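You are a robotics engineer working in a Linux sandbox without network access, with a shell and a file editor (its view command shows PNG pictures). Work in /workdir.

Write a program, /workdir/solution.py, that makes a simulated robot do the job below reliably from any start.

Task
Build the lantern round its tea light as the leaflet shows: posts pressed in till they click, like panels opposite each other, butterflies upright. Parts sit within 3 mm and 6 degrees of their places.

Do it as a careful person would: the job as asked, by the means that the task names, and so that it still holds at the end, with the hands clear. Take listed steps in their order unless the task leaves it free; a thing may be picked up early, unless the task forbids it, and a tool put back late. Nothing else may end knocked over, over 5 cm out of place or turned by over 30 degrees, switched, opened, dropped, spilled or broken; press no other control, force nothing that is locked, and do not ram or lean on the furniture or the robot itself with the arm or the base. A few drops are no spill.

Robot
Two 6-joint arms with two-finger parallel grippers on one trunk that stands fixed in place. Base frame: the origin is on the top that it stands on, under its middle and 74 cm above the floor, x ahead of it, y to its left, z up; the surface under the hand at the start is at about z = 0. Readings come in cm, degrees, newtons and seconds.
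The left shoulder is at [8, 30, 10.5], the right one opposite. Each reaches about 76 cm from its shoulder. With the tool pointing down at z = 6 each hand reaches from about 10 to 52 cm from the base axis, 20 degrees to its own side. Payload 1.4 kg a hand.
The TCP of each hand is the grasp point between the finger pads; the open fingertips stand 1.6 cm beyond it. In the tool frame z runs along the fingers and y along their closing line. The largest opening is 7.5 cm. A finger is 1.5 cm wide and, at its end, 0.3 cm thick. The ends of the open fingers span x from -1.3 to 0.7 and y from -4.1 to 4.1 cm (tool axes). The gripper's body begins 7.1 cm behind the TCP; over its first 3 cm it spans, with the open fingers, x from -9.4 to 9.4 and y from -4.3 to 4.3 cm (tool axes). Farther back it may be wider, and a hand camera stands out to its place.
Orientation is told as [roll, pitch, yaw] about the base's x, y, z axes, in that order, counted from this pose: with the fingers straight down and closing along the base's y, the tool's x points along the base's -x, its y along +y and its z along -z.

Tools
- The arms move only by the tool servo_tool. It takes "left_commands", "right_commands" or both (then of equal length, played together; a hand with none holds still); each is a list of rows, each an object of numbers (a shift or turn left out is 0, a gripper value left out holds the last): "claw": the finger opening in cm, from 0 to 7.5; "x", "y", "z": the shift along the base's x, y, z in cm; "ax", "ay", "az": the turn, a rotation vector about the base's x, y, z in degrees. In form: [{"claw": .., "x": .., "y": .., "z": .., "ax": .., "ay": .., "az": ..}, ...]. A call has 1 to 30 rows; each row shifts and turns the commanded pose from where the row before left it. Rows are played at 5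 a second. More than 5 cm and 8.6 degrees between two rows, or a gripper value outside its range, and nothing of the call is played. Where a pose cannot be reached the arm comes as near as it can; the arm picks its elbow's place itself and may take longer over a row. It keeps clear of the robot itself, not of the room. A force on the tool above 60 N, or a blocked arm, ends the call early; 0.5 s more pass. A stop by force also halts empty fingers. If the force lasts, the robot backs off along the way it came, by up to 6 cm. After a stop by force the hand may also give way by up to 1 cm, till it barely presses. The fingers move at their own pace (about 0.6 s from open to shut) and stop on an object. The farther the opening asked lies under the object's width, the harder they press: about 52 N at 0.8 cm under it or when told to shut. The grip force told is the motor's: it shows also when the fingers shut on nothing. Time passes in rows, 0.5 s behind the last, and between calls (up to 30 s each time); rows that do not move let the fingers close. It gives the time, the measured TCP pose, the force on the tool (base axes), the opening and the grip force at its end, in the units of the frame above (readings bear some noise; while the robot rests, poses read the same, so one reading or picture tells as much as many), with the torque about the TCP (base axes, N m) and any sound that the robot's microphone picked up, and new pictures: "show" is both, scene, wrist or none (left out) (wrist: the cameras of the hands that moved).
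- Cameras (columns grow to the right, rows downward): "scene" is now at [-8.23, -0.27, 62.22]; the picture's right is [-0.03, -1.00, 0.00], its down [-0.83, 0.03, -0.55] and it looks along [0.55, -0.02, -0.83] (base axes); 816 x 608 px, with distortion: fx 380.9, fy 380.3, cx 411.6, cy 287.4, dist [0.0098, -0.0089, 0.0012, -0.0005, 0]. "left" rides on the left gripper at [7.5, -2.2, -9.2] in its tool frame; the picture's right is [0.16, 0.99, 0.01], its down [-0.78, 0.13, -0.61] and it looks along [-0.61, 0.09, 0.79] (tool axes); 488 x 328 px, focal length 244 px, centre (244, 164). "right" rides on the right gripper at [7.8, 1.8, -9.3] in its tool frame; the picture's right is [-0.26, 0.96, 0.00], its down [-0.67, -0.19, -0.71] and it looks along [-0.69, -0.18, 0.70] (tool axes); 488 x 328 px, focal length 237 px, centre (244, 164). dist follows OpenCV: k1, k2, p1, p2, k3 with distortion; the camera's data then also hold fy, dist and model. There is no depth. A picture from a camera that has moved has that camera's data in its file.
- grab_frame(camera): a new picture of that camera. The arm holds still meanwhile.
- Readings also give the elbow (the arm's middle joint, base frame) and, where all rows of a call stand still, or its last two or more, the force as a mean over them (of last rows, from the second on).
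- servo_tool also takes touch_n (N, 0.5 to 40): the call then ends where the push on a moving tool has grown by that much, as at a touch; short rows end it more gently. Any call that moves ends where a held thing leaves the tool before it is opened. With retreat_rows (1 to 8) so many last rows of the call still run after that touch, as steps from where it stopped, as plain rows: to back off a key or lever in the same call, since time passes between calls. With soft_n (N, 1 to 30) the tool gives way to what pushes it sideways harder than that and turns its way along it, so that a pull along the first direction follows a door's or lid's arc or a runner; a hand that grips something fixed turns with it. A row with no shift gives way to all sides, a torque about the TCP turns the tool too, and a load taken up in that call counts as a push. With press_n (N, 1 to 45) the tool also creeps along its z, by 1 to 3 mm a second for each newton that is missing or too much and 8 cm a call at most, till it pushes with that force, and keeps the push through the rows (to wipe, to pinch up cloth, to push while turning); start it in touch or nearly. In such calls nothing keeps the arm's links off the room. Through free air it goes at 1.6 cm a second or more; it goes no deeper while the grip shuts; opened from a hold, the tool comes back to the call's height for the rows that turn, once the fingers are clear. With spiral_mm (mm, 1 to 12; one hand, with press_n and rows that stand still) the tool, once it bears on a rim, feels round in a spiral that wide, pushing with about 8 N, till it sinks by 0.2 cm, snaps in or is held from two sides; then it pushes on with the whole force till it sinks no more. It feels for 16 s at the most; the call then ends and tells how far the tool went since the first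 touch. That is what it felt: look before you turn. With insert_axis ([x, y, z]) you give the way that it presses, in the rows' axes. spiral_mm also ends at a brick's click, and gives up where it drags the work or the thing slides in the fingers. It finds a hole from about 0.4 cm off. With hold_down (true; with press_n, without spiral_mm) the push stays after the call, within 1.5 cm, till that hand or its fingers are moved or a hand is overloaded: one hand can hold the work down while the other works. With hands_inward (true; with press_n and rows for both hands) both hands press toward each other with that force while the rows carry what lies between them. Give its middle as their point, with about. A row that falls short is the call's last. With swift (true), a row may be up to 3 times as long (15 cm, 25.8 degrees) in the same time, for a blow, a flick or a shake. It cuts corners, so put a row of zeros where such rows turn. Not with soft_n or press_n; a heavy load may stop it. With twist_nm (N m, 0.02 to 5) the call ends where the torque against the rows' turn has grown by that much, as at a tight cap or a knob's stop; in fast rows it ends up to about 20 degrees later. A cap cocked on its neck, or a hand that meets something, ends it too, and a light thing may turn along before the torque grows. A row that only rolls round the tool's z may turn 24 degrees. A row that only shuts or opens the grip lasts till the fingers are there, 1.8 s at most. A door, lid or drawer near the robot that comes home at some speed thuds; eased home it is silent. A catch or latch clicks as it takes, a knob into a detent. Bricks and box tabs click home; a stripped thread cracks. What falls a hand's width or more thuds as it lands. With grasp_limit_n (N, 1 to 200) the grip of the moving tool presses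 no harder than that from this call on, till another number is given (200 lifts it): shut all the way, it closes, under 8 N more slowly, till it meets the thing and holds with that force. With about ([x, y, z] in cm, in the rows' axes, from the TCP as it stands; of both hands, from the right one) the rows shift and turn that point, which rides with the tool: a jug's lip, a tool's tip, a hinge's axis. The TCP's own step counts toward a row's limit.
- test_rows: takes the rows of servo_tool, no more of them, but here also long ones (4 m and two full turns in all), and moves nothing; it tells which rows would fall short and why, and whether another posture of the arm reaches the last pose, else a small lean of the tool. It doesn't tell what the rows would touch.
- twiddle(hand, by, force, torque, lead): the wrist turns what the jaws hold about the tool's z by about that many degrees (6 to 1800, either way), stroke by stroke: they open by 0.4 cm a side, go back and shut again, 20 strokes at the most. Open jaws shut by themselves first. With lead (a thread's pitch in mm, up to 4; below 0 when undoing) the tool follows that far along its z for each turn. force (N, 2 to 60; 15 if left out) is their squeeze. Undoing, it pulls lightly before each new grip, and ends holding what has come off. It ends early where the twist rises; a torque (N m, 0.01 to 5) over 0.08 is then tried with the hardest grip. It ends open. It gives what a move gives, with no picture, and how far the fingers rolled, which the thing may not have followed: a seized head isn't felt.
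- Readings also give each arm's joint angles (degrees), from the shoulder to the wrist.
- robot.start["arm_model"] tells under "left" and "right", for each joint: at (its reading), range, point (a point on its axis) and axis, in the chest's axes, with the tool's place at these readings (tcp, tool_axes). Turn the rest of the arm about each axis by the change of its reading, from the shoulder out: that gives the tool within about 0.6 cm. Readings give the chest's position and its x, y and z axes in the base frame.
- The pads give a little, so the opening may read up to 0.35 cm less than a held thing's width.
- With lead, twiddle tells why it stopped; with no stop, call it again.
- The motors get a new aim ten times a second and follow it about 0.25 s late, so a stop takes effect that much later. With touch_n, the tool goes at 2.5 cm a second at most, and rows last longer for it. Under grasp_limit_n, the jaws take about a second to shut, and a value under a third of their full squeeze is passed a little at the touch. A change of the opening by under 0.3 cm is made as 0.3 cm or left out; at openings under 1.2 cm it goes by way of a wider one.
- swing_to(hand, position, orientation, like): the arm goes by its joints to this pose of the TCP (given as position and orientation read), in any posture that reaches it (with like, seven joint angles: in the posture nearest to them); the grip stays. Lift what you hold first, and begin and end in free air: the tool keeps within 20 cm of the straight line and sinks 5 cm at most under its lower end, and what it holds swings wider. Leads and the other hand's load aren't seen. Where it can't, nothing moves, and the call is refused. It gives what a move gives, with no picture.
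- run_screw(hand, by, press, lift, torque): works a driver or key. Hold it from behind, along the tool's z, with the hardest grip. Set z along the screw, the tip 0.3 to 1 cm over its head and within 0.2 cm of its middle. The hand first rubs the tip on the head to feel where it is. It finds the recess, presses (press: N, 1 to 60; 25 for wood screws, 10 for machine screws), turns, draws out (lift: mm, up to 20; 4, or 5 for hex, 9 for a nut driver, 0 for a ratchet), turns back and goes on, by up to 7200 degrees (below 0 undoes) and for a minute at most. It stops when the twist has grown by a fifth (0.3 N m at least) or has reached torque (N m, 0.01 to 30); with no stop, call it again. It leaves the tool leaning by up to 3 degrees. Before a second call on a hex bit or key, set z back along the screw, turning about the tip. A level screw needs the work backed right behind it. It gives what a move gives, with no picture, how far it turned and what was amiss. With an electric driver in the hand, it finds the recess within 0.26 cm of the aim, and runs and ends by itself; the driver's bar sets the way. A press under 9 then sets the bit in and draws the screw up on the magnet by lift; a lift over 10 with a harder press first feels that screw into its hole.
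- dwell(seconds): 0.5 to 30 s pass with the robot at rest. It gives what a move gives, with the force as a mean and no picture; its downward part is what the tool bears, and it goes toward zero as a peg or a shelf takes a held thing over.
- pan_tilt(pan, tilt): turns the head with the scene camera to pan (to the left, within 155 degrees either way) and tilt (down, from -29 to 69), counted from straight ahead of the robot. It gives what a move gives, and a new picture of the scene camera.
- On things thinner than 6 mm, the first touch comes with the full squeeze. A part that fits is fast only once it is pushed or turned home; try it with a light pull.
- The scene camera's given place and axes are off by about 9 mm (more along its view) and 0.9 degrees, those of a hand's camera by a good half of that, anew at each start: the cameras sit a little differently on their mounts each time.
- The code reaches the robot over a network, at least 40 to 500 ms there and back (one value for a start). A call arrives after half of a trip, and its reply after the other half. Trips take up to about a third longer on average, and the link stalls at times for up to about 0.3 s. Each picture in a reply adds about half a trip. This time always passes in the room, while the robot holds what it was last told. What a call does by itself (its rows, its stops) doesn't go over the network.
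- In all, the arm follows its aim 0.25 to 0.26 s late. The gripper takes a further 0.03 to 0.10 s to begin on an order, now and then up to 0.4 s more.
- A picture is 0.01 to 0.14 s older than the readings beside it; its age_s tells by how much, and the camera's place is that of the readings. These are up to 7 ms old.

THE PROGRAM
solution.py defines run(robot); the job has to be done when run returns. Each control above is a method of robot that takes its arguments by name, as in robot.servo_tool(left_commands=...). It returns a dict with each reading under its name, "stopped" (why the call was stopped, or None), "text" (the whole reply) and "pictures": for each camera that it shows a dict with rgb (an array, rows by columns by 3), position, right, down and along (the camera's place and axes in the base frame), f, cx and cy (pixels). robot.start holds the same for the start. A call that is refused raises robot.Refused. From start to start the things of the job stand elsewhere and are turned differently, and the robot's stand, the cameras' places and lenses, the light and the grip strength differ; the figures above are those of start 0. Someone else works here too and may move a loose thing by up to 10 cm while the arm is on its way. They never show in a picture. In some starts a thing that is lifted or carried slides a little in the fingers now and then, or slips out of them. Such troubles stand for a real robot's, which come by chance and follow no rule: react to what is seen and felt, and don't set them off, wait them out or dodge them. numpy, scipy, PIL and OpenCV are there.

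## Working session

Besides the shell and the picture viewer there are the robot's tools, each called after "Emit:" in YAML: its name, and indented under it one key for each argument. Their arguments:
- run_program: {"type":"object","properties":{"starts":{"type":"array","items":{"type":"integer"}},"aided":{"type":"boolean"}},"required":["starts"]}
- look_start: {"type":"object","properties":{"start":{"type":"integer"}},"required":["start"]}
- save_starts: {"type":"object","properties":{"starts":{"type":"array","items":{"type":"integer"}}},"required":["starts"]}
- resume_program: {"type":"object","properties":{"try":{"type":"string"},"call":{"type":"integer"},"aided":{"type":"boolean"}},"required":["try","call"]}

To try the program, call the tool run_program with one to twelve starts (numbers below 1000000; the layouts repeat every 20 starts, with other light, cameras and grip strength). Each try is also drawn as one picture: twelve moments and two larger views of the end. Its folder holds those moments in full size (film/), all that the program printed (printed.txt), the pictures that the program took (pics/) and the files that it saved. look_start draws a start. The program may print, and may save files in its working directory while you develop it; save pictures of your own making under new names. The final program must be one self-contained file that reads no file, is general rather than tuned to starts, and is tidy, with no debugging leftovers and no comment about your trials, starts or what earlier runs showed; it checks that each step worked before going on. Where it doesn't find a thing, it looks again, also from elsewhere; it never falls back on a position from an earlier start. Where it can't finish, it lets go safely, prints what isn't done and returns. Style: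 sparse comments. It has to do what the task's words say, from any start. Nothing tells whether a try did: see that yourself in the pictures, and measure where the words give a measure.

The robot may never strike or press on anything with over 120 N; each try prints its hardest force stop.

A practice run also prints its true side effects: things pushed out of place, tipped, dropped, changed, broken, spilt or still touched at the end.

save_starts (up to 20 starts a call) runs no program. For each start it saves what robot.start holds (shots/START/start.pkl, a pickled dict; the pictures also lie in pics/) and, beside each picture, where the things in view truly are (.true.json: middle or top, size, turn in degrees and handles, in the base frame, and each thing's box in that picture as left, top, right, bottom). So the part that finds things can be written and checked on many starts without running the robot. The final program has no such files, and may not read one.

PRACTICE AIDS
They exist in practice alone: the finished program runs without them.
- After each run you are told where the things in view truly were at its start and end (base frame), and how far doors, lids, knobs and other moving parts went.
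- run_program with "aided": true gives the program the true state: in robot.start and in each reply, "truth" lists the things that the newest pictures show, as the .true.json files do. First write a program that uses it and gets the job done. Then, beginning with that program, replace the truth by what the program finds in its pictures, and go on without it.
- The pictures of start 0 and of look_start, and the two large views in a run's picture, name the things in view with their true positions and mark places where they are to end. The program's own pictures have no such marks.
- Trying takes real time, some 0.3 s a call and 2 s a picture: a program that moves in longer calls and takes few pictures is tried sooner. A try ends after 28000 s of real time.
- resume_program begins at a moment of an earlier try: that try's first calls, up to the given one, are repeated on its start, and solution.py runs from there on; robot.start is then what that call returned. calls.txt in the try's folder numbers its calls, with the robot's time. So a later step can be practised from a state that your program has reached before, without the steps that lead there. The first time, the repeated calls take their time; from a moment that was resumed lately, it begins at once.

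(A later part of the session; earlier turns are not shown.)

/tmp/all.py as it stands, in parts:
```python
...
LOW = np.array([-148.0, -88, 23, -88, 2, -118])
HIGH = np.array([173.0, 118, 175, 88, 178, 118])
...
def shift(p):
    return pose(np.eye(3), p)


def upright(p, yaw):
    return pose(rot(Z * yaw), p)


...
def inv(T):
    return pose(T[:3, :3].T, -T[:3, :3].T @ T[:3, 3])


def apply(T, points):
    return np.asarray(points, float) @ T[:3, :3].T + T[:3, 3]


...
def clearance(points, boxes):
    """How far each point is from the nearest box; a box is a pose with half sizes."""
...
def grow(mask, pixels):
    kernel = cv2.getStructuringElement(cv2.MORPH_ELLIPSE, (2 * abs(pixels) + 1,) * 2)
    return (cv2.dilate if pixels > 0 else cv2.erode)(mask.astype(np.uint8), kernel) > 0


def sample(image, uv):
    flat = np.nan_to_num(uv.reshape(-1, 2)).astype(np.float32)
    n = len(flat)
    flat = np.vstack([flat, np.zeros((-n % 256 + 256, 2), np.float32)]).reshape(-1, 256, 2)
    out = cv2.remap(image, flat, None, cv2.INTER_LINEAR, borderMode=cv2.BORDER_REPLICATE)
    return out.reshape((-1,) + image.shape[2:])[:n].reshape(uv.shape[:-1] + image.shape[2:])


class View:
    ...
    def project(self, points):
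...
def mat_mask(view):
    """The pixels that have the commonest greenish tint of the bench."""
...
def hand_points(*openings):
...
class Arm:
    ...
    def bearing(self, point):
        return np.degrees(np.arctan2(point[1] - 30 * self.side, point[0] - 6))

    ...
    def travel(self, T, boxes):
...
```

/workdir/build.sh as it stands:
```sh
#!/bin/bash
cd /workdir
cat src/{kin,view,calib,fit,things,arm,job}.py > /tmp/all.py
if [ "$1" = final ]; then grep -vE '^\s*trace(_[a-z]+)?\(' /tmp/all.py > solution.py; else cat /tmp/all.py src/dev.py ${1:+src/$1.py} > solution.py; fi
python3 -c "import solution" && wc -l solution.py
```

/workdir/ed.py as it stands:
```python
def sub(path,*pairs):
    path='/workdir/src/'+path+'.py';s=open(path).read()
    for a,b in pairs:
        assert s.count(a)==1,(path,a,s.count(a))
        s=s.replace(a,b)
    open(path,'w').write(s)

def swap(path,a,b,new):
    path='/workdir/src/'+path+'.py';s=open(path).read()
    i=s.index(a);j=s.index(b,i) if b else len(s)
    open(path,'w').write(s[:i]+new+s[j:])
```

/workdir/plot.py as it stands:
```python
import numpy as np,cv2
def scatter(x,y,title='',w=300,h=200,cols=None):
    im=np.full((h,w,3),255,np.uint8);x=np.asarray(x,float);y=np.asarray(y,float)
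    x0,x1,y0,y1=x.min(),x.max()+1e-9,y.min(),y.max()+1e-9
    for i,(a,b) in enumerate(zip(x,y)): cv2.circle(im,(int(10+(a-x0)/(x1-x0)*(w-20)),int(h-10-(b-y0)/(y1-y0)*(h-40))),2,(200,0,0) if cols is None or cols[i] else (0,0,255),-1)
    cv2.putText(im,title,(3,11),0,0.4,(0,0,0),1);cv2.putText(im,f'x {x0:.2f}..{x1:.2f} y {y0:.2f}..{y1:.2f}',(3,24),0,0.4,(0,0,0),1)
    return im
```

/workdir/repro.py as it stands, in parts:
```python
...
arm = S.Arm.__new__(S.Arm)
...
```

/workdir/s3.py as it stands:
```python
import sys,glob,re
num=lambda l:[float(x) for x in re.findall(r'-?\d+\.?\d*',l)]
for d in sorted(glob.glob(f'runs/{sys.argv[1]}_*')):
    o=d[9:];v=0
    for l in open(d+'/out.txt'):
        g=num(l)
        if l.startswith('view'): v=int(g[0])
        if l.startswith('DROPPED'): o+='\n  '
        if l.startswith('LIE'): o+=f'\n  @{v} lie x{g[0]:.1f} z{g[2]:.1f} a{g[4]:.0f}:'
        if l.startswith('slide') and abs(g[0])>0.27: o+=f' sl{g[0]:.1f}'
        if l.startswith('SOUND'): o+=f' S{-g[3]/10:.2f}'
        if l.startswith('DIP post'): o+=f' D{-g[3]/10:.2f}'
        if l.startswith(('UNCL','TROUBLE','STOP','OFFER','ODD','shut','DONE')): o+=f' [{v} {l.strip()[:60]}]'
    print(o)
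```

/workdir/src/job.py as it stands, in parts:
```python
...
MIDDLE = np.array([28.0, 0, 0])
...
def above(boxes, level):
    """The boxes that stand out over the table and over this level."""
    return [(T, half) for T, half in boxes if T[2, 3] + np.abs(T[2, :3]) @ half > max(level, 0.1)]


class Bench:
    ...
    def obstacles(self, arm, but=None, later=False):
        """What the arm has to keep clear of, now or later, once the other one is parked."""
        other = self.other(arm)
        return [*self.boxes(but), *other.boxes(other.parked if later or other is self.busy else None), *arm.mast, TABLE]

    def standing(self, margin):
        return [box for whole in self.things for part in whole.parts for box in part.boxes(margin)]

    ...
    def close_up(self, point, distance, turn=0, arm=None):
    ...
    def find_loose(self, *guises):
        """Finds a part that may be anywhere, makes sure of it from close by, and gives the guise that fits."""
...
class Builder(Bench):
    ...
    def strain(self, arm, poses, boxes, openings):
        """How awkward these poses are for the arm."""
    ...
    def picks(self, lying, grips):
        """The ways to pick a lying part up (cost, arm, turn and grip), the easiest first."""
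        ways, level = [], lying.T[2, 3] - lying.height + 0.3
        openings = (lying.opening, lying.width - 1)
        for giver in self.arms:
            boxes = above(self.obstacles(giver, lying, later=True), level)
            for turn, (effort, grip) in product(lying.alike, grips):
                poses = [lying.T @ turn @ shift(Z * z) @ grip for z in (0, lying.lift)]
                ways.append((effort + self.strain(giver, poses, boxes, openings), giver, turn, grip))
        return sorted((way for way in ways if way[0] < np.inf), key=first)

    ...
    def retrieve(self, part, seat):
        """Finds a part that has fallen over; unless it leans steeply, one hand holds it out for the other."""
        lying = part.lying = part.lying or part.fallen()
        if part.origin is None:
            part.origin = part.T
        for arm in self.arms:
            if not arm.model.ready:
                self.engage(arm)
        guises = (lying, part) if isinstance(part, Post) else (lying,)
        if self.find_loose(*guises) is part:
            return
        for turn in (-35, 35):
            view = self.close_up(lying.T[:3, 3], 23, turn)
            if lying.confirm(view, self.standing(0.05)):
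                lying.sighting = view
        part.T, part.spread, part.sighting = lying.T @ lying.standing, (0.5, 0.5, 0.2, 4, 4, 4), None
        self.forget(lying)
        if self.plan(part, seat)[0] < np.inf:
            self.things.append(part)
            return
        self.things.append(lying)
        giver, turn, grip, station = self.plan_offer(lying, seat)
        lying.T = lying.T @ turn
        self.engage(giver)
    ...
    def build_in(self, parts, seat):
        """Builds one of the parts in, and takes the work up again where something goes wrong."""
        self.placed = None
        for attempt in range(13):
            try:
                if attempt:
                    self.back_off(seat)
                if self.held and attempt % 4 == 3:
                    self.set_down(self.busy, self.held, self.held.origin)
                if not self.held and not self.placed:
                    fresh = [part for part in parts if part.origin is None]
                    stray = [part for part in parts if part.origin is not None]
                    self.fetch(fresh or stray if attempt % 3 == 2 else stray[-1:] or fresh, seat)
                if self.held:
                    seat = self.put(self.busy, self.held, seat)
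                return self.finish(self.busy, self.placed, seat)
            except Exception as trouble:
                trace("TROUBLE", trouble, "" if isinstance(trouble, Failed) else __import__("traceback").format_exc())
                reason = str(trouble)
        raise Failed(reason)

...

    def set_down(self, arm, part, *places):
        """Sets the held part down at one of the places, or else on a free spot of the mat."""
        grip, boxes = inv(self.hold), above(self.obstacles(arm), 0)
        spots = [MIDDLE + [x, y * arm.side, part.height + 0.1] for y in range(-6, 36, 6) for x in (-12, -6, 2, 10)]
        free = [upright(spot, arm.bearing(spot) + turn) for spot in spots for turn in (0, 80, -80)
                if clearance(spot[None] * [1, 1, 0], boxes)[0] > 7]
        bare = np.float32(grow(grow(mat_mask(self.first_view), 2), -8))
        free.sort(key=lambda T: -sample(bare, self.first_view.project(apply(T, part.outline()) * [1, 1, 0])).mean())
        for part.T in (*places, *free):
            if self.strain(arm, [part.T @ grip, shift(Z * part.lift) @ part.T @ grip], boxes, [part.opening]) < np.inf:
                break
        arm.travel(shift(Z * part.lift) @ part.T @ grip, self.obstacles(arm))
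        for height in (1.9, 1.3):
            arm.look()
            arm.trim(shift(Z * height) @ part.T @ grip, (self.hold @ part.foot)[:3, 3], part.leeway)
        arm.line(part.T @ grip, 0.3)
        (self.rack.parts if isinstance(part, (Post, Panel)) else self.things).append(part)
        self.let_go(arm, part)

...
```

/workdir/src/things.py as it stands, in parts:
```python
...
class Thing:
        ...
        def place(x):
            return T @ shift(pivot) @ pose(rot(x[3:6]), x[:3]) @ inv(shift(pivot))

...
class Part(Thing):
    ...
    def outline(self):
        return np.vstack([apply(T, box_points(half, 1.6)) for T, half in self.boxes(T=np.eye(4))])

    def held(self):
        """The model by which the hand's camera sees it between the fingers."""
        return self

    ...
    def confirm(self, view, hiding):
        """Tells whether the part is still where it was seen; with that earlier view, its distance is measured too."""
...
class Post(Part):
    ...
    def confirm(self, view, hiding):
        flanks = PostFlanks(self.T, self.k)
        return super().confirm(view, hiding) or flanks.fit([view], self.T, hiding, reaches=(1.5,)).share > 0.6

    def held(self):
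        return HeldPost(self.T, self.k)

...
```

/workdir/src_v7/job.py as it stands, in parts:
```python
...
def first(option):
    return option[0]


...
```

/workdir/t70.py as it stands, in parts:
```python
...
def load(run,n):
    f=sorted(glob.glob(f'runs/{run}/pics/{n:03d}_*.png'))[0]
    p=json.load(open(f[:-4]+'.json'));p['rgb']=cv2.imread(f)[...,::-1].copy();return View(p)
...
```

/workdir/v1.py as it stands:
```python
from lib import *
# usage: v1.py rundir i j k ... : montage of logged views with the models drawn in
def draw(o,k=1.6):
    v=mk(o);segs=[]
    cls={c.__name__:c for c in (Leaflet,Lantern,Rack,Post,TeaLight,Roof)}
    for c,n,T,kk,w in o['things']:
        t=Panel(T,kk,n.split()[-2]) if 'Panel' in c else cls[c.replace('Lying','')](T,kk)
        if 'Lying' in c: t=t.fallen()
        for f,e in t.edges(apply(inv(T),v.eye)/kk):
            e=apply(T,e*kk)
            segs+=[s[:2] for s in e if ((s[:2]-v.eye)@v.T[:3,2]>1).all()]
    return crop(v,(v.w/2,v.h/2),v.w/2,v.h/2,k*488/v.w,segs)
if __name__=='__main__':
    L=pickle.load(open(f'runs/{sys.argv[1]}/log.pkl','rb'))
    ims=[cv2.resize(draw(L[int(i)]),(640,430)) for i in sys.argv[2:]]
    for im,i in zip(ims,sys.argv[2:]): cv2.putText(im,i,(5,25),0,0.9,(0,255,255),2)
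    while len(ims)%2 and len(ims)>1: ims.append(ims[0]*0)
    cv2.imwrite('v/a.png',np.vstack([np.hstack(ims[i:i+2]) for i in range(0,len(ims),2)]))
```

```bash
cd /workdir && ./build.sh drop3
```

```text
2388 solution.py
```

Emit:
run_program:
  starts: [135,147,124,126]

```text
start 135: the program ran to its end; ended at 720 s after 312 calls; force stops 0; side effects: none; picture: runs/038_start135/film.png
truly, at the start (base frame, cm): square lantern base middle [28.2, -2.7, 0.3], turned -92.0 degrees; teal butterfly panel middle [18.0, 12.5, 4.5], turned -78.0 degrees; purple flower panel middle [21.9, 13.4, 4.5], turned -78.0 degrees; teal butterfly panel middle [25.8, 14.2, 4.5], turned -78.0 degrees; purple flower panel middle [29.7, 15.0, 4.5], turned -78.0 degrees; white wax tea light middle [19.9, -21.6, 1.2], turned 4.0 degrees; lantern roof middle [22.1, -33.4, 2.8], turned 17.0 degrees; grooved post middle [19.2, 5.8, 4.5], turned 175.0 degrees; grooved post middle [23.1, 6.6, 4.5], turned -68.0 degrees; grooved post middle [27.0, 7.5, 4.5], turned 50.0 degrees; grooved post middle [30.9, 8.3, 4.5], turned 174.0 degrees; roof board middle [26.7, -25.4, -0.1], turned -87.0 degrees; lantern leaflet middle [50.1, -9.0, 12.5], turned -86.0 degrees; panel rack middle [24.1, 11.5, 0.5], turned -78.0 degrees; pink napkin middle [34.0, -57.8, 0.9], its own corners [[30.6, -61.2, -0.6], [24.7, -55.7, -0.6], [29.2, -47.2, -0.6], [45.9, -65.3, -0.6]], 32% lying open
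truly, at the end (base frame, cm): square lantern base middle [28.2, -2.7, 0.3], turned -91.0 degrees; teal butterfly panel middle [18.0, 12.5, 4.5], turned -78.0 degrees; purple flower panel middle [21.9, 13.4, 4.5], turned -78.0 degrees; teal butterfly panel middle [25.9, 14.2, 4.5], turned -78.0 degrees; purple flower panel middle [29.7, 15.0, 4.5], turned -78.0 degrees; white wax tea light middle [28.1, -2.7, 1.5], turned 37.0 degrees; lantern roof middle [22.1, -33.4, 2.8], turned 17.0 degrees; grooved post middle [16.0, -5.5, 0.0], turned 159.0 degrees; grooved post middle [31.7, -6.4, 4.6], turned -1.0 degrees; grooved post middle [24.3, 8.7, 1.1], turned 17.0 degrees; grooved post middle [35.5, 2.8, 0.0], turned 147.0 degrees; pink napkin middle [34.0, -57.8, 0.9], its own corners [[30.6, -61.2, -0.6], [24.7, -55.7, -0.6], [29.2, -47.2, -0.6], [45.9, -65.3, -0.6]], 32% lying open; roof board middle [26.7, -25.4, -0.1], turned -87.0 degrees; panel rack middle [24.1, 11.5, 0.5], turned -78.0 degrees; lantern leaflet middle [50.1, -9.0, 12.5], turned -86.0 degrees
Stopped: the fallen post lies where it cannot be picked up. Not built in: post, post, post, teal panel, teal panel, purple panel, purple panel, roof.

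start 147: the program ran to its end; ended at 643 s after 322 calls; force stops 0; side effects: none; picture: runs/038_start147/film.png
truly, at the start (base frame, cm): square lantern base middle [30.5, -13.5, 0.6], turned 11.0 degrees; teal butterfly panel middle [29.1, 10.3, 4.7], turned -114.0 degrees; purple flower panel middle [32.7, 8.7, 4.7], turned -114.0 degrees; teal butterfly panel middle [36.2, 7.1, 4.7], turned -114.0 degrees; purple flower panel middle [39.8, 5.5, 4.7], turned -114.0 degrees; white wax tea light middle [23.4, -27.6, 1.4], turned -126.0 degrees; lantern roof middle [34.0, -30.5, 3.3], turned -141.0 degrees; grooved post middle [26.2, 4.2, 4.7], turned 130.0 degrees; grooved post middle [29.8, 2.6, 4.7], turned -154.0 degrees; grooved post middle [33.3, 1.1, 4.7], turned -83.0 degrees; grooved post middle [36.9, -0.5, 4.7], turned 36.0 degrees; roof board middle [29.0, -29.6, 0.2], turned -99.0 degrees; lantern leaflet middle [58.2, -15.1, 12.1], turned -92.0 degrees; panel rack middle [33.4, 6.0, 0.8], turned -114.0 degrees; pink napkin middle [26.6, -64.2, 1.2], its own corners [[22.4, -66.7, -0.3], [18.0, -60.0, -0.3], [24.4, -52.8, -0.3], [36.3, -74.3, -0.3]], 32% lying open
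truly, at the end (base frame, cm): square lantern base middle [30.5, -13.5, 0.6], turned 11.0 degrees; teal butterfly panel middle [29.1, 10.3, 4.7], turned -114.0 degrees; purple flower panel middle [32.7, 8.7, 4.7], turned -114.0 degrees; teal butterfly panel middle [36.3, 7.1, 4.7], turned -114.0 degrees; purple flower panel middle [39.9, 5.5, 4.7], turned -114.0 degrees; white wax tea light middle [30.6, -13.5, 1.8], turned -106.0 degrees; lantern roof middle [34.0, -30.5, 3.3], turned -141.0 degrees; grooved post middle [34.7, -16.3, 4.8], turned 12.0 degrees; grooved post middle [28.0, -9.9, 1.7], turned 151.0 degrees; grooved post middle [17.6, 6.4, 0.3], turned 60.0 degrees; grooved post middle [23.0, -13.2, 1.2], turned -48.0 degrees; roof board middle [29.0, -29.6, 0.2], turned -99.0 degrees; pink napkin middle [26.6, -64.2, 1.2], its own corners [[22.4, -66.7, -0.3], [18.0, -60.0, -0.3], [24.4, -52.8, -0.3], [36.3, -74.3, -0.3]], 32% lying open; panel rack middle [33.4, 6.0, 0.8], turned -114.0 degrees; lantern leaflet middle [58.2, -15.1, 12.1], turned -92.0 degrees
Stopped: the fallen post lies where it cannot be picked up. Not built in: post, post, post, teal panel, teal panel, purple panel, purple panel, roof.

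start 124: the program ran to its end; ended at 1032 s after 545 calls; force stops 0; side effects: none; picture: runs/038_start124/film.png
truly, at the start (base frame, cm): square lantern base middle [25.4, 0.4, 0.1], turned 99.0 degrees; teal butterfly panel middle [28.0, 20.4, 4.3], turned -113.0 degrees; purple flower panel middle [31.7, 18.9, 4.3], turned -113.0 degrees; teal butterfly panel middle [35.4, 17.3, 4.3], turned -113.0 degrees; purple flower panel middle [39.1, 15.8, 4.3], turned -113.0 degrees; white wax tea light middle [21.9, -18.1, 1.0], turned 58.0 degrees; lantern roof middle [33.6, -14.8, 2.6], turned 121.0 degrees; grooved post middle [25.1, 14.1, 4.3], turned 115.0 degrees; grooved post middle [28.9, 12.6, 4.3], turned 72.0 degrees; grooved post middle [32.6, 11.0, 4.3], turned -178.0 degrees; grooved post middle [36.3, 9.5, 4.3], turned -19.0 degrees; panel rack middle [32.5, 16.0, 0.3], turned -113.0 degrees; roof board middle [26.7, -20.3, -0.3], turned -91.0 degrees; lantern leaflet middle [55.0, -4.3, 12.1], turned -104.0 degrees; pink napkin middle [22.0, -53.2, 0.7], its own corners [[17.8, -55.5, -0.8], [13.7, -48.6, -0.8], [20.4, -41.7, -0.8], [31.4, -63.7, -0.8]], 32% lying open
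truly, at the end (base frame, cm): square lantern base middle [25.4, 0.4, 0.1], turned 99.0 degrees; teal butterfly panel middle [28.2, 20.5, 4.3], turned -111.0 degrees; purple flower panel middle [31.8, 19.0, 4.3], turned -112.0 degrees; teal butterfly panel middle [35.6, 17.6, 4.3], turned -112.0 degrees; purple flower panel middle [39.3, 16.1, 4.3], turned -112.0 degrees; white wax tea light middle [25.4, 0.3, 1.3], turned 80.0 degrees; lantern roof middle [33.6, -14.8, 2.6], turned 121.0 degrees; grooved post middle [28.5, 4.6, 4.4], turned 99.0 degrees; grooved post middle [29.6, -2.6, 4.4], turned 10.0 degrees; grooved post middle [21.3, 3.4, 4.4], turned 9.0 degrees; grooved post middle [22.4, -3.8, 4.4], turned 9.0 degrees; pink napkin middle [22.0, -53.2, 0.7], its own corners [[17.8, -55.5, -0.8], [13.7, -48.6, -0.8], [20.4, -41.7, -0.8], [31.4, -63.7, -0.8]], 32% lying open; roof board middle [26.7, -20.3, -0.3], turned -91.0 degrees; panel rack middle [33.2, 16.0, 0.3], turned -112.0 degrees

start 126: the program ran to its end; ended at 672 s after 362 calls; force stops 0; side effects: ln post is still touched; picture: runs/038_start126/film.png
truly, at the start (base frame, cm): square lantern base middle [22.6, -3.8, 0.0], turned -51.0 degrees; teal butterfly panel middle [22.6, 16.2, 4.1], turned -103.0 degrees; purple flower panel middle [26.4, 15.3, 4.1], turned -103.0 degrees; teal butterfly panel middle [30.4, 14.3, 4.1], turned -103.0 degrees; purple flower panel middle [33.8, 13.5, 4.1], turned -103.0 degrees; white wax tea light middle [15.8, -15.4, 0.9], turned 29.0 degrees; lantern roof middle [25.7, -18.8, 2.7], turned 25.0 degrees; grooved post middle [21.1, 9.7, 4.1], turned 86.0 degrees; grooved post middle [24.8, 8.8, 4.1], turned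 93.0 degrees; grooved post middle [28.6, 7.9, 4.1], turned 140.0 degrees; grooved post middle [32.4, 7.0, 4.1], turned 82.0 degrees; roof board middle [22.7, -18.8, -0.4], turned -87.0 degrees; lantern leaflet middle [48.2, -16.4, 11.8], turned -97.0 degrees; panel rack middle [27.8, 12.7, 0.2], turned -103.0 degrees; pink napkin middle [15.8, -55.1, 0.7], its own corners [[11.4, -57.2, -0.8], [7.7, -50.1, -0.8], [14.7, -43.6, -0.8], [24.6, -66.1, -0.8]], 32% lying open
truly, at the end (base frame, cm): square lantern base middle [22.6, -3.8, 0.0], turned -51.0 degrees; teal butterfly panel middle [22.6, 16.1, 4.1], turned -103.0 degrees; purple flower panel middle [26.4, 15.3, 4.1], turned -103.0 degrees; teal butterfly panel middle [30.4, 14.3, 4.1], turned -103.0 degrees; purple flower panel middle [33.8, 13.5, 4.1], turned -103.0 degrees; white wax tea light middle [22.5, -3.9, 1.2], turned 63.0 degrees; lantern roof middle [25.7, -18.8, 2.7], turned 25.0 degrees; grooved post middle [27.5, -4.3, 4.2], turned 129.0 degrees; grooved post middle [38.0, 24.7, -0.2], turned -91.0 degrees; grooved post middle [28.6, 7.9, 4.1], turned 140.0 degrees; grooved post middle [16.3, -29.4, 5.1], turned 75.0 degrees; roof board middle [22.7, -18.8, -0.4], turned -87.0 degrees; pink napkin middle [15.8, -55.1, 0.7], its own corners [[11.4, -57.2, -0.8], [7.7, -50.1, -0.8], [14.7, -43.6, -0.8], [24.6, -66.1, -0.8]], 32% lying open; lantern leaflet middle [48.2, -16.4, 11.8], turned -97.0 degrees; panel rack middle [27.8, 12.7, 0.2], turned -103.0 degrees
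Stopped: the right arm was stopped on its way. Not built in: post, post, post, teal panel, teal panel, purple panel, purple panel, roof.
The hands are not cleared away: the right arm was stopped on its way.
```

```bash
cd /workdir && python3 s3.py 038 | cut -c1-1500; grep -n "STOP" runs/038_start126/out.txt | head -5 | cut -c1-400; tail -30 runs/038_start126/calls.txt | cut -c1-200
```

```text
start124 [11 shut 3.53] [19 DONE tea light 97.4] [26 shut 1.29] D0.04 D0.47 [35 DONE post 207.0] [38 shut 1.25] [38 shut 0.0]
   [38 TROUBLE test drop] [46 ODD [-25.   0.] 0.0] [48 shut 1.25] [50 TROUBLE the fallen post could not be handed over as it lay] [53 shut 1.29] [53 shut 0.0]
   [53 TROUBLE test drop] [59 shut 1.29] [59 OFFER left 1 -10 [ 18. -12.  13.] 70] [62 shut 1.29] S-0.23 D0.39 [73 DONE post 576.2] [81 shut 1.25] S0.01 D0.57 [90 DONE post 689.3] [93 shut 1.25] [93 shut 0.0]
   [93 TROUBLE test drop] [97 TROUBLE the post is not in its place] [105 ODD [-25.   0.] -3.58] [109 shut 1.29] [111 TROUBLE the fallen post could not be handed over as it lay] [118 shut 1.29] [118 OFFER left 1 0 [18. -4. 17.] 50] [121 shut 1.29] S0.05 D0.59 [129 DONE post 1019.6]
start126 [11 shut 3.44] [17 DONE tea light 86.1] [20 shut 1.22] D-0.02 D-0.02 D0.64 [34 DONE post 297.3] [37 shut 1.22] [37 shut 0.0]
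   [37 TROUBLE test drop] [49 ODD [24.21 14.  ] -0.16] [51 shut 1.22] [53 TROUBLE the fallen post could not be handed over as it lay] [56 shut 1.22] [56 shut 0.0]
   [56 TROUBLE test drop] [64 ODD [-24.21  14.  ] 0.16] [66 shut 1.22] [66 STOP None out of reach, approached as far as the arm can: ro] [66 TROUBLE the right arm was stopped on its way] [66 STOP None out of reach, approached as far as the arm can: ro] [66 TROUBLE the right arm was stopped on its way] [66 STOP None out of reach, approached as far as the arm can: ro] [66 TROUBLE the right arm was stopped on its way] [66 STOP None out of reach, approached as far as the arm can: ro] [66 TROUBLE the right arm was stopped on its way] [66 STOP None out of reach, approached as far as the arm can: ro] [66 TROUBLE the right arm was stopped on its way] [66 STOP None out of reach, approached as far as the arm can: ro] [66 TROUBLE the right arm was stopped on its way] [66 STOP None out of reach, approached as far as the arm can: ro] [66 TROUBLE the right arm was stopped on its way] [66 STOP None out of reach, approached as far as the arm can: ro] [66 TROUBLE the right arm was stopped on its way] [66 STOP None out of reach, approached as far as the arm can: ro] [66 TROUBLE the right arm was stopped on its way] [66 STOP None out of reach, approached as far as the arm can: ro] [66 TROUBLE the right arm was stopped on its way] [66 STOP None out of reach, approached as far as the arm can: ro]
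start135 [11 shut 3.49] [17 DONE tea light 97.1] [20 shut 1.26] D-0.01 D0.62 [28 DONE post 187.9] [31 shut 1.26] [31 shut 0.0]
   [31 TROUBLE test drop] [43 ODD [ 24.21 -14.  ] -2.67] [45 shut 1.26] [47 TROUBLE the fallen post could not be handed over as it lay] [50 shut 1.26] [50 shut 0.0]
   [50 TROUBLE test drop] [58 TROUBLE the fallen post lies where it cannot be picked up] [62 TROUBLE the fallen post lies where it cannot be picked up] [65 shut 1.26] [65 shut 0.0]
   [65 TROUBLE test drop] [69 TROUBLE the fallen post lies where it cannot be picked up] [73 TROUBLE the fallen post lies where it cannot be picked up] [81 TROUBLE the fallen post lies where it cannot be picked up] [85 TROUBLE the fallen post lies where it cannot be picked up] [89 TROUBLE the fallen post lies where it cannot be picked up] [97 TROUBLE the fallen post lies where it cannot be picked up] [101 TROUBLE the fallen post lies where it cannot be picked up]
start147 [11 shut 3.43] [17 DONE tea light 81.3] [20 shut 1.22] D0.59 [26 DONE post 144.1] [29 shut 1.22] [29 shut 0.0]
   [29 TROUBLE test drop] [33 TROUBLE the post is not in its place] [34 TROUBLE no arm can bring the post to its place] [47 TROUBLE the post is no longer where it was] [56 TROUBLE the post is no longer where it was] [59 shut 1.22] [59 shut 0.0]
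   [59 TROUBLE test drop] [63 TROUBLE the post is not in its place] [71 ODD [-24.21  14.  ] 0.53] [73 shut 1.26] [75 TROUBLE the fallen post could not be handed over as it lay] [78 shut 1.22] [78 shut 0.0]
   [78 TROUBLE test drop] [82 TROUBLE the post is not in its place] [90 TROUBLE the fallen post lies where it cannot be picked up] [94 TROUBLE the fallen post lies where it cannot be picked up] [98 TROUBLE the fallen post lies where it cannot be picked up]
226:STOP None out of reach, approached as far as the arm can: row 4 (row 4: the arm would meet the robot's body; short by 0.7 cm and 6.0 degrees)
229:STOP None out of reach, approached as far as the arm can: row 3 (row 3: the arm would meet the robot's body; short by 1.0 cm and 3.0 degrees)
232:STOP None out of reach, approached as far as the arm can: row 3 (row 3: the arm would meet the robot's body; short by 0.7 cm and 0.0 degrees)
235:STOP None out of reach, approached as far as the arm can: row 3 (row 3: the arm would meet the robot's body; short by 0.8 cm and 0.0 degrees)
238:STOP None out of reach, approached as far as the arm can: row 3 (row 3: the arm would meet the robot's body; short by 1.3 cm and 0.0 degrees)
332 627.3 s servo_tool
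333 629.2 s servo_tool
334 631.2 s servo_tool
335 632.2 s swing_to
336 633.6 s servo_tool
337 634.9 s servo_tool
338 636.8 s servo_tool
339 638.8 s servo_tool
340 639.8 s swing_to
341 641.2 s servo_tool
342 642.5 s servo_tool
343 644.4 s servo_tool
344 646.4 s servo_tool
345 647.5 s swing_to
346 648.8 s servo_tool
347 650.1 s servo_tool
348 652.1 s servo_tool
349 654.0 s servo_tool
350 655.0 s swing_to
351 656.4 s servo_tool
352 657.7 s servo_tool
353 659.6 s servo_tool
354 661.6 s servo_tool
355 662.6 s swing_to
356 663.9 s servo_tool
357 665.2 s servo_tool
358 667.1 s servo_tool
359 669.1 s servo_tool
360 670.1 s swing_to
361 671.7 s servo_tool
```

```bash
cd /workdir && cat > t87.py <<'E'
from lib import *
P=pickle.load(open('runs/038_start126/plays.pkl','rb'))
for p in P:
    if p[8]>=66 and p[2]<625: print(p[0],p[1],round(p[2]),p[3].round(),p[4].round(),p[5][-1].round())
print(LOW,HIGH)
E
python3 t87.py; python3 v1.py 038_start126 64 66 && cp v/a.png v/b1.png; python3 v1.py 038_start135 57 58 && cp v/a.png v/b2.png;  python3 v1.py 038_start147 46 47 89 90 && cp v/a.png v/b3.png; python3 -c "
import cv2,numpy as np
cv2.imwrite('v/a.png',np.vstack([cv2.imread(f'v/b{i}.png') for i in (1,2,3)]))"; ls runs/038_start126/film | tail -3
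```

```text
-1 tap 570 [ 47.  32.  85.  57.  80. -68.] [ 47.  31.  85.  57.  80. -68.] [ 47.  31.  85.  57.  80. -68.]
-1 follow 572 [ 47.  31.  85.  57.  80. -68.] [ 47.  33.  86.  55.  80. -68.] [ 47.  34.  87.  53.  80. -67.]
-1 look 573 [ 47.  33.  86.  55.  80. -68.] [ 47.  33.  86.  55.  80. -68.] [ 47.  33.  86.  54.  80. -67.]
-1 tap 575 [ 47.  33.  86.  55.  80. -68.] [ 47.  33.  86.  54.  80. -68.] [ 47.  33.  86.  54.  80. -68.]
-1 nod 577 [ 47.  33.  86.  54.  80. -68.] [ 47.  34.  86.  54.  80. -68.] [ 47.  35.  86.  54.  80. -68.]
-1 grip 579 [ 47.  34.  86.  54.  80. -68.] [ 47.  34.  86.  55.  80. -68.] [ 47.  34.  86.  54.  80. -68.]
-1 follow 581 [ 47.  34.  86.  55.  80. -68.] [ 47.  33.  82.  60.  80. -68.] [ 47.  32.  81.  60.  80. -68.]
-1 follow 590 [ 47.  33.  82.  60.  80. -68.] [-14. -35. 145.  70.  89.  65.] [-20. -42. 152.  71.  90.  79.]
-1 relax 592 [-14. -35. 145.  70.  89.  65.] [-13. -35. 145.  69.  89.  65.] [-14. -35. 145.  69.  89.  65.]
-1 follow 594 [-13. -35. 145.  69.  89.  65.] [-13. -35. 141.  74.  89.  66.] [-13. -36. 140.  75.  89.  66.]
-1 follow 595 [-13. -35. 141.  74.  89.  66.] [-13. -35. 136.  79.  89.  66.] [-13. -35. 135.  79.  89.  66.]
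-1 follow 598 [-13. -35. 136.  79.  89.  66.] [-17. -39. 145.  74.  89.  73.] [-20. -42. 152.  69.  89.  79.]
-1 relax 599 [-17. -39. 145.  74.  89.  73.] [-17. -39. 145.  74.  89.  73.] [-17. -39. 145.  74.  89.  73.]
-1 follow 601 [-17. -39. 145.  74.  89.  73.] [-17. -39. 142.  77.  89.  74.] [-17. -39. 140.  79.  89.  74.]
-1 follow 603 [-17. -39. 142.  77.  89.  74.] [-17. -39. 138.  81.  89.  75.] [-17. -38. 136.  82.  89.  74.]
-1 follow 605 [-17. -39. 138.  81.  89.  75.] [-17. -38. 135.  85.  89.  76.] [-17. -37. 132.  86.  89.  75.]
-1 follow 607 [-17. -37. 133.  85.  89.  76.] [-19. -40. 145.  76.  89.  77.] [-20. -42. 152.  69.  89.  79.]
-1 relax 609 [-19. -40. 145.  76.  89.  77.] [-19. -40. 145.  75.  89.  77.] [-19. -40. 145.  76.  89.  77.]
-1 follow 611 [-19. -40. 145.  75.  89.  77.] [-19. -41. 142.  78.  89.  78.] [-19. -40. 139.  80.  89.  78.]
-1 follow 613 [-19. -41. 142.  78.  89.  78.] [-19. -40. 138.  82.  89.  79.] [-19. -39. 136.  84.  89.  78.]
-1 follow 615 [-19. -40. 138.  82.  89.  79.] [-19. -40. 134.  85.  89.  79.] [-19. -38. 132.  87.  89.  79.]
-1 follow 617 [-19. -39. 133.  87.  89.  79.] [-20. -40. 145.  77.  89.  78.] [-19. -42. 152.  69.  89.  77.]
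-1 relax 618 [-20. -40. 145.  77.  89.  78.] [-20. -41. 145.  76.  89.  78.] [-20. -40. 144.  77.  89.  78.]
-1 follow 620 [-20. -41. 145.  76.  89.  78.] [-19. -41. 141.  79.  89.  78.] [-20. -41. 138.  82.  89.  78.]
-1 follow 622 [-19. -41. 141.  79.  89.  78.] [-19. -41. 137.  83.  89.  78.] [-19. -40. 134.  85.  89.  78.]
-1 follow 624 [-19. -41. 137.  83.  89.  78.] [-19. -40. 133.  86.  89.  78.] [-19. -39. 130.  89.  89.  78.]
[-148.  -88.   23.  -88.    2. -118.] [173. 118. 175.  88. 178. 118.]
09_530s.png
10_601s.png
11_672s.png
```

View /workdir/v/a.png

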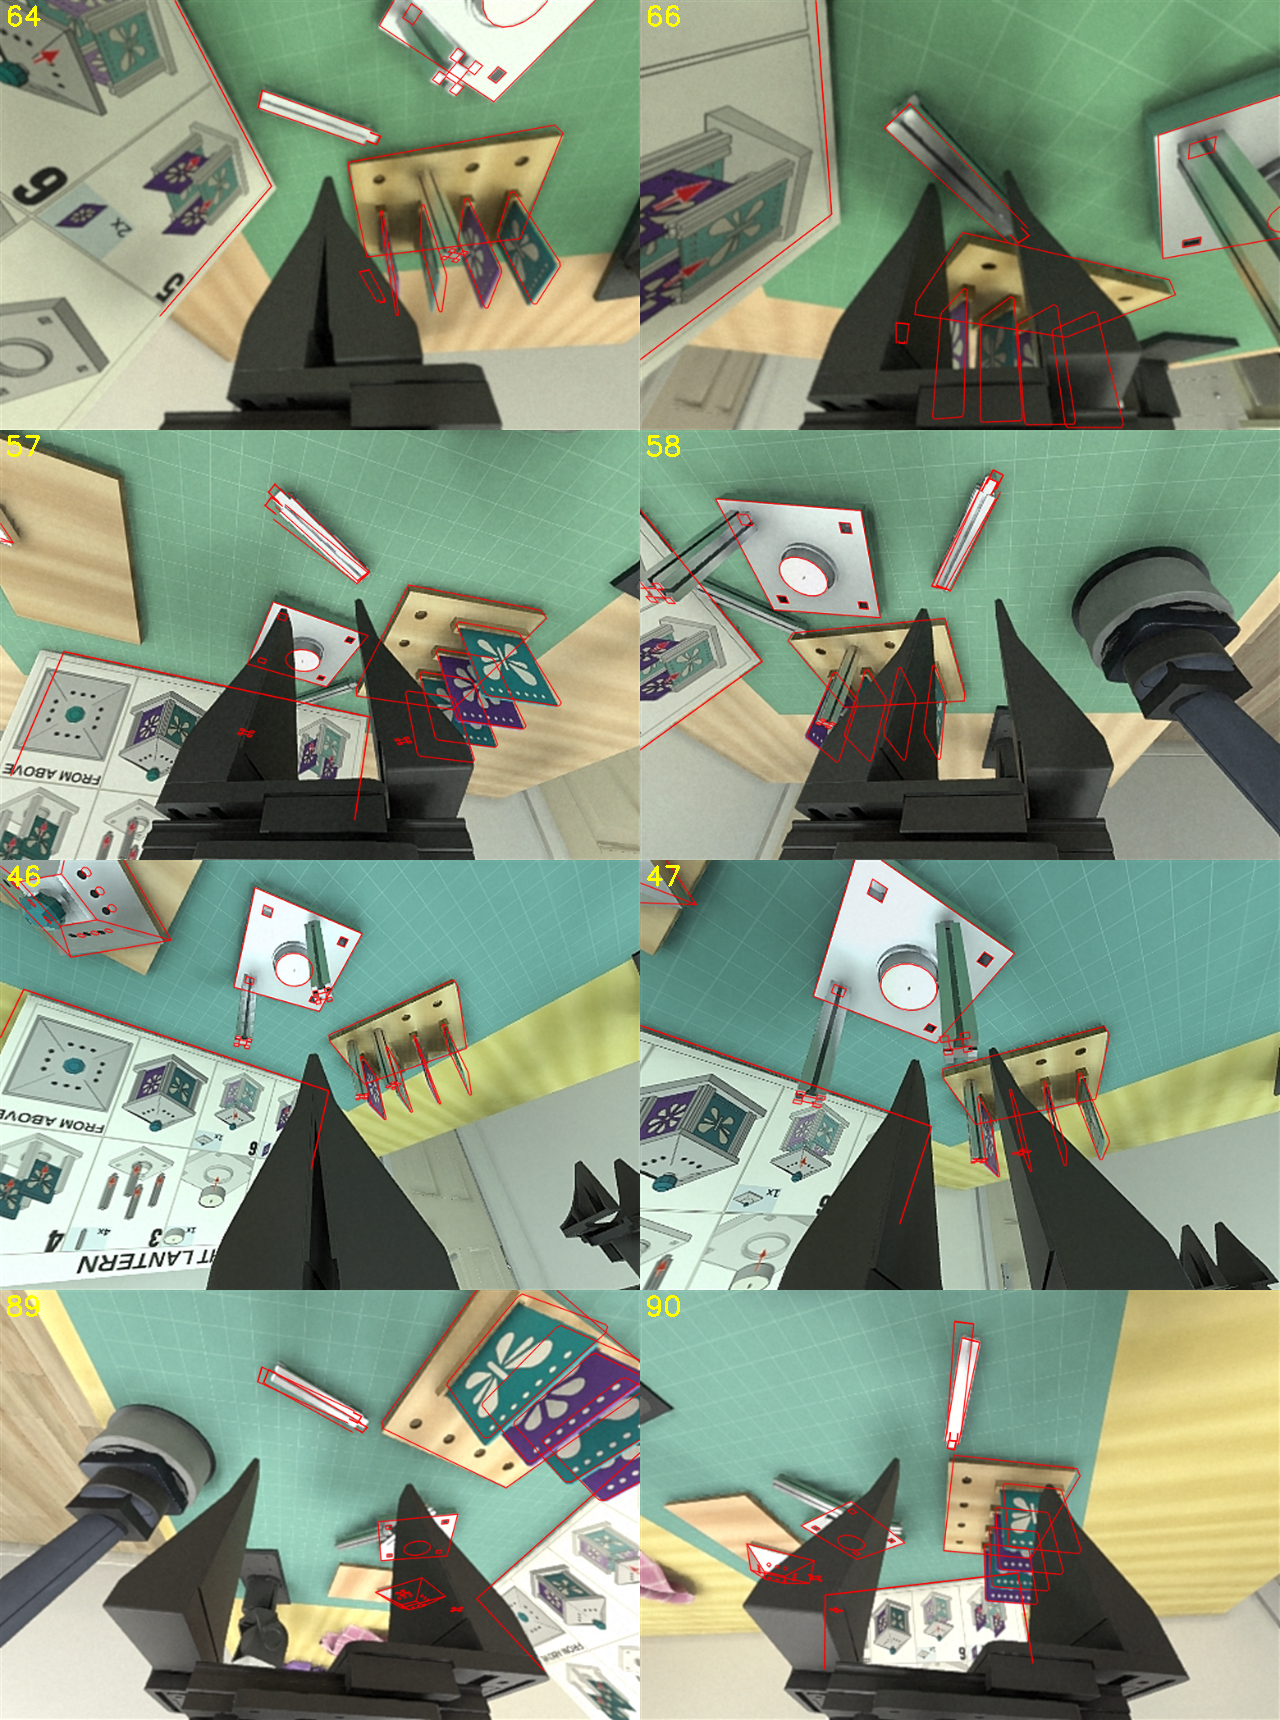

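View /workdir/runs/038_start126/film.png

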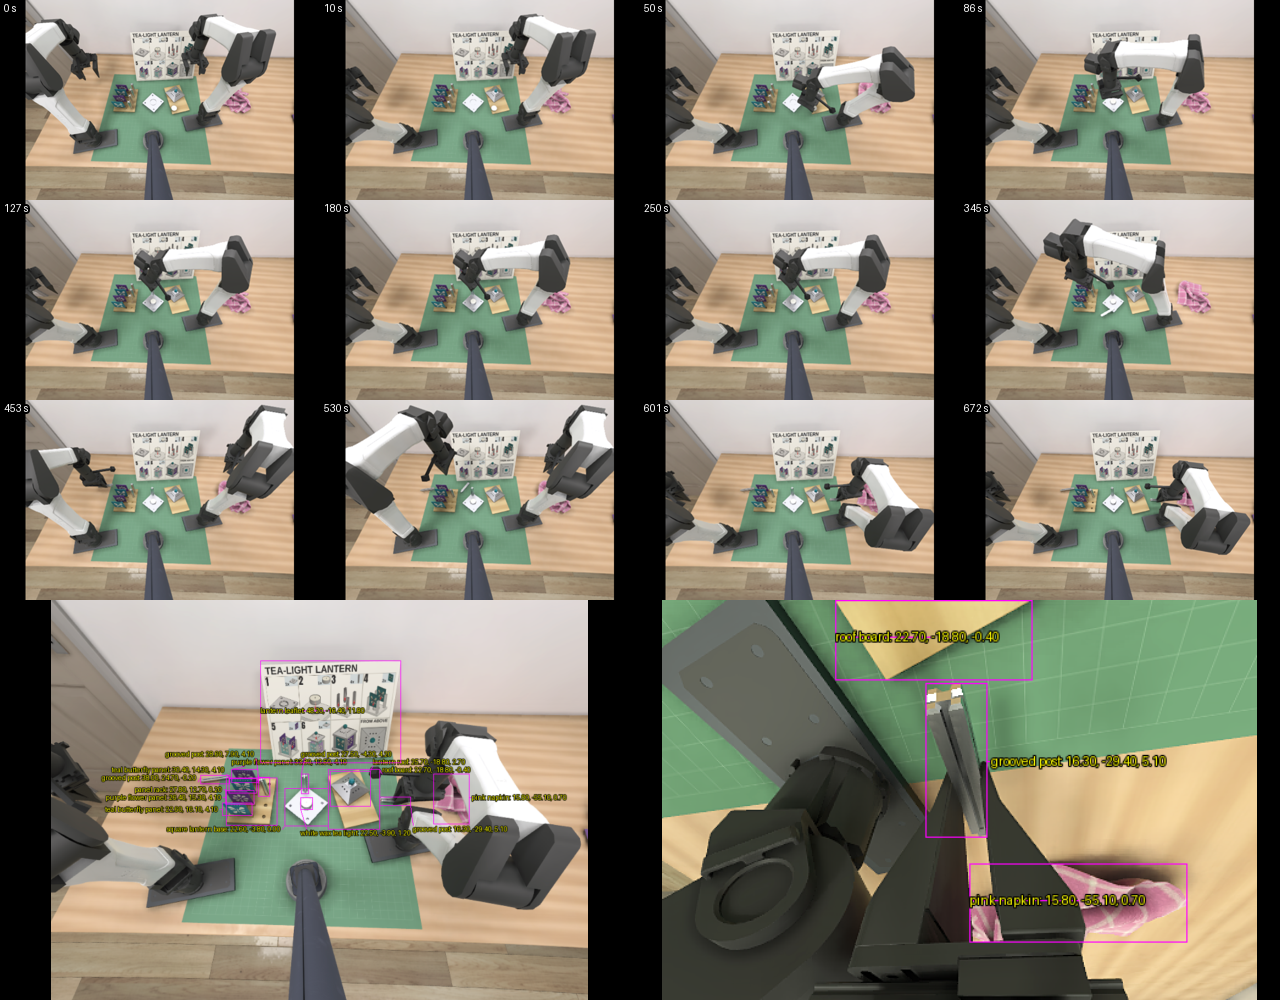

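```bash
cd /workdir && python3 - <<'E'
import pickle
for r,i in (('038_start135',58),('038_start147',90)):
    print(r,[(c,T[:3,3].round(1).tolist()) for c,n,T,k,w in pickle.load(open(f'runs/{r}/log.pkl','rb'))[i]['things'] if 'Lying' in c])
E
cat > e4.py <<'E'
from ed import *
sub('job',
('''        openings = (lying.opening, lying.width - 1)
''',''),
('''                ways.append((effort + self.strain(giver, poses, boxes, openings), giver, turn, grip))
''','''                if clearance(apply(poses[0], hand_points(0)), self.standing(0)).min() > 0:
                    ways.append((effort + self.strain(giver, poses, boxes, [lying.opening]), giver, turn, grip))
'''),
('''        """The ways to pick a lying part up (cost, arm, turn and grip), the easiest first."""''',
 '''        """The ways (cost, arm, turn and grip) to pick up a lying part and nothing else, the easiest first."""'''),
('''        guises = (lying, part) if isinstance(part, Post) else (lying,)
        if self.find_loose(*guises) is part:
            return
        for turn in (-35, 35):
            view = self.close_up(lying.T[:3, 3], 23, turn)
            if lying.confirm(view, self.standing(0.05)):
                lying.sighting = view
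''','''        found = self.find_loose(lying, part) if isinstance(part, Post) else self.find_loose(lying)
        for turn in (-35, 35):
            view = self.close_up(found.T[:3, 3], 23, turn)
            if found.confirm(view, self.standing(0.05)):
                found.sighting = view
        if found is part:
            return
'''),
('''                    self.set_down(self.busy, self.held, self.held.origin)
                if not''','''                    self.set_down(self.busy, self.held)
                if not'''),
('''                self.set_down(self.busy, self.held, self.held.origin)
            self.park''','''                self.set_down(self.busy, self.held)
            self.park'''))
swap('job','    def set_down(self','        arm.travel(shift(Z * part.lift) @ part.T @ grip','''    def free_places(self, arm, part, boxes):
        """Poses of the part on the bare mat, each after how cramped it is; the most open first."""
        bare, places = np.float32(grow(grow(mat_mask(self.first_view), 2), -8)), []
        for x, y, turn in product(range(-12, 13, 4), range(-12, 25, 6), range(-160, 161, 40)):
            spot = MIDDLE + [x, y * arm.side, part.height + 0.1]
            T = upright(spot, arm.bearing(spot) + turn)
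            footprint = apply(T, part.outline()) * [1, 1, 0]
            room = clearance(footprint, boxes).min()
            if room > 1.5:
                covered = 1 - sample(bare, self.first_view.project(footprint)).mean()
                places.append((30 * covered + abs(turn) / 30 + max(0, 6 - room), T))
        return sorted(places, key=first)

    def set_down(self, arm, part):
        """Sets the held part down where it came from; a fallen one, rather where there is more room."""
        def cost(place):
            poses = [shift(Z * z) @ place[1] @ grip for z in (0, part.lift)]
            return place[0] + self.strain(arm, poses, boxes, [part.opening])

        grip, boxes = inv(self.hold), above(self.obstacles(arm), 0)
        back = (99 if isinstance(part, Lying) else -9, part.origin)
        part.T = min([back, *self.free_places(arm, part, boxes)[:80]], key=cost)[1]
''')
E
python3 e4.py && ./build.sh final && python3 lint.py && sed -n '/def free_places/,/def leave/p' src/job.py; cat repro.py | head -40
```

```text
038_start135 [('LyingPost', [16.0, -6.0, 1.4]), ('LyingPost', [16.4, -5.6, 1.3])]
038_start147 [('LyingPost', [16.0, 6.0, 1.4]), ('LyingPost', [17.0, 5.7, 1.3])]
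2306 solution.py
never read [('run', 2292), ('_', 494)]
unused in plausible {'T', 'hiding'}
unused in odd_grips {'boxes'}
default never passed __init__ k
    def free_places(self, arm, part, boxes):
        """Poses of the part on the bare mat, each after how cramped it is; the most open first."""
        bare, places = np.float32(grow(grow(mat_mask(self.first_view), 2), -8)), []
        for x, y, turn in product(range(-12, 13, 4), range(-12, 25, 6), range(-160, 161, 40)):
            spot = MIDDLE + [x, y * arm.side, part.height + 0.1]
            T = upright(spot, arm.bearing(spot) + turn)
            footprint = apply(T, part.outline()) * [1, 1, 0]
            room = clearance(footprint, boxes).min()
            if room > 1.5:
                covered = 1 - sample(bare, self.first_view.project(footprint)).mean()
                places.append((30 * covered + abs(turn) / 30 + max(0, 6 - room), T))
        return sorted(places, key=first)

    def set_down(self, arm, part):
        """Sets the held part down where it came from; a fallen one, rather where there is more room."""
        def cost(place):
            poses = [shift(Z * z) @ place[1] @ grip for z in (0, part.lift)]
            return place[0] + self.strain(arm, poses, boxes, [part.opening])

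        grip, boxes = inv(self.hold), above(self.obstacles(arm), 0)
        back = (99 if isinstance(part, Lying) else -9, part.origin)
        part.T = min([back, *self.free_places(arm, part, boxes)[:80]], key=cost)[1]
        arm.travel(shift(Z * part.lift) @ part.T @ grip, self.obstacles(arm))
        for height in (1.9, 1.3):
            arm.look()
            arm.trim(shift(Z * height) @ part.T @ grip, (self.hold @ part.foot)[:3, 3], part.leeway)
        arm.line(part.T @ grip, 0.3)
        (self.rack.parts if isinstance(part, (Post, Panel)) else self.things).append(part)
        self.let_go(arm, part)

    def leave(self):
import numpy as np, solution as S, types
arm = S.Arm.__new__(S.Arm)
arm.side, arm.model, arm.refused = -1, S.Calibration(-1, np.eye(4)), [np.array([0, 25., 75, 80, 90, 0])]
arm.opening = arm.claw = 7.5; arm.load = np.zeros((0, 3))
for p in ([90, -30, 10], [30, -25, 10]):
    try: print(p, S.Builder.strain(None, arm, [S.tool_pose(p, 0, 10)], [S.TABLE], [3]))
    except Exception as e: print(p, repr(e))
```

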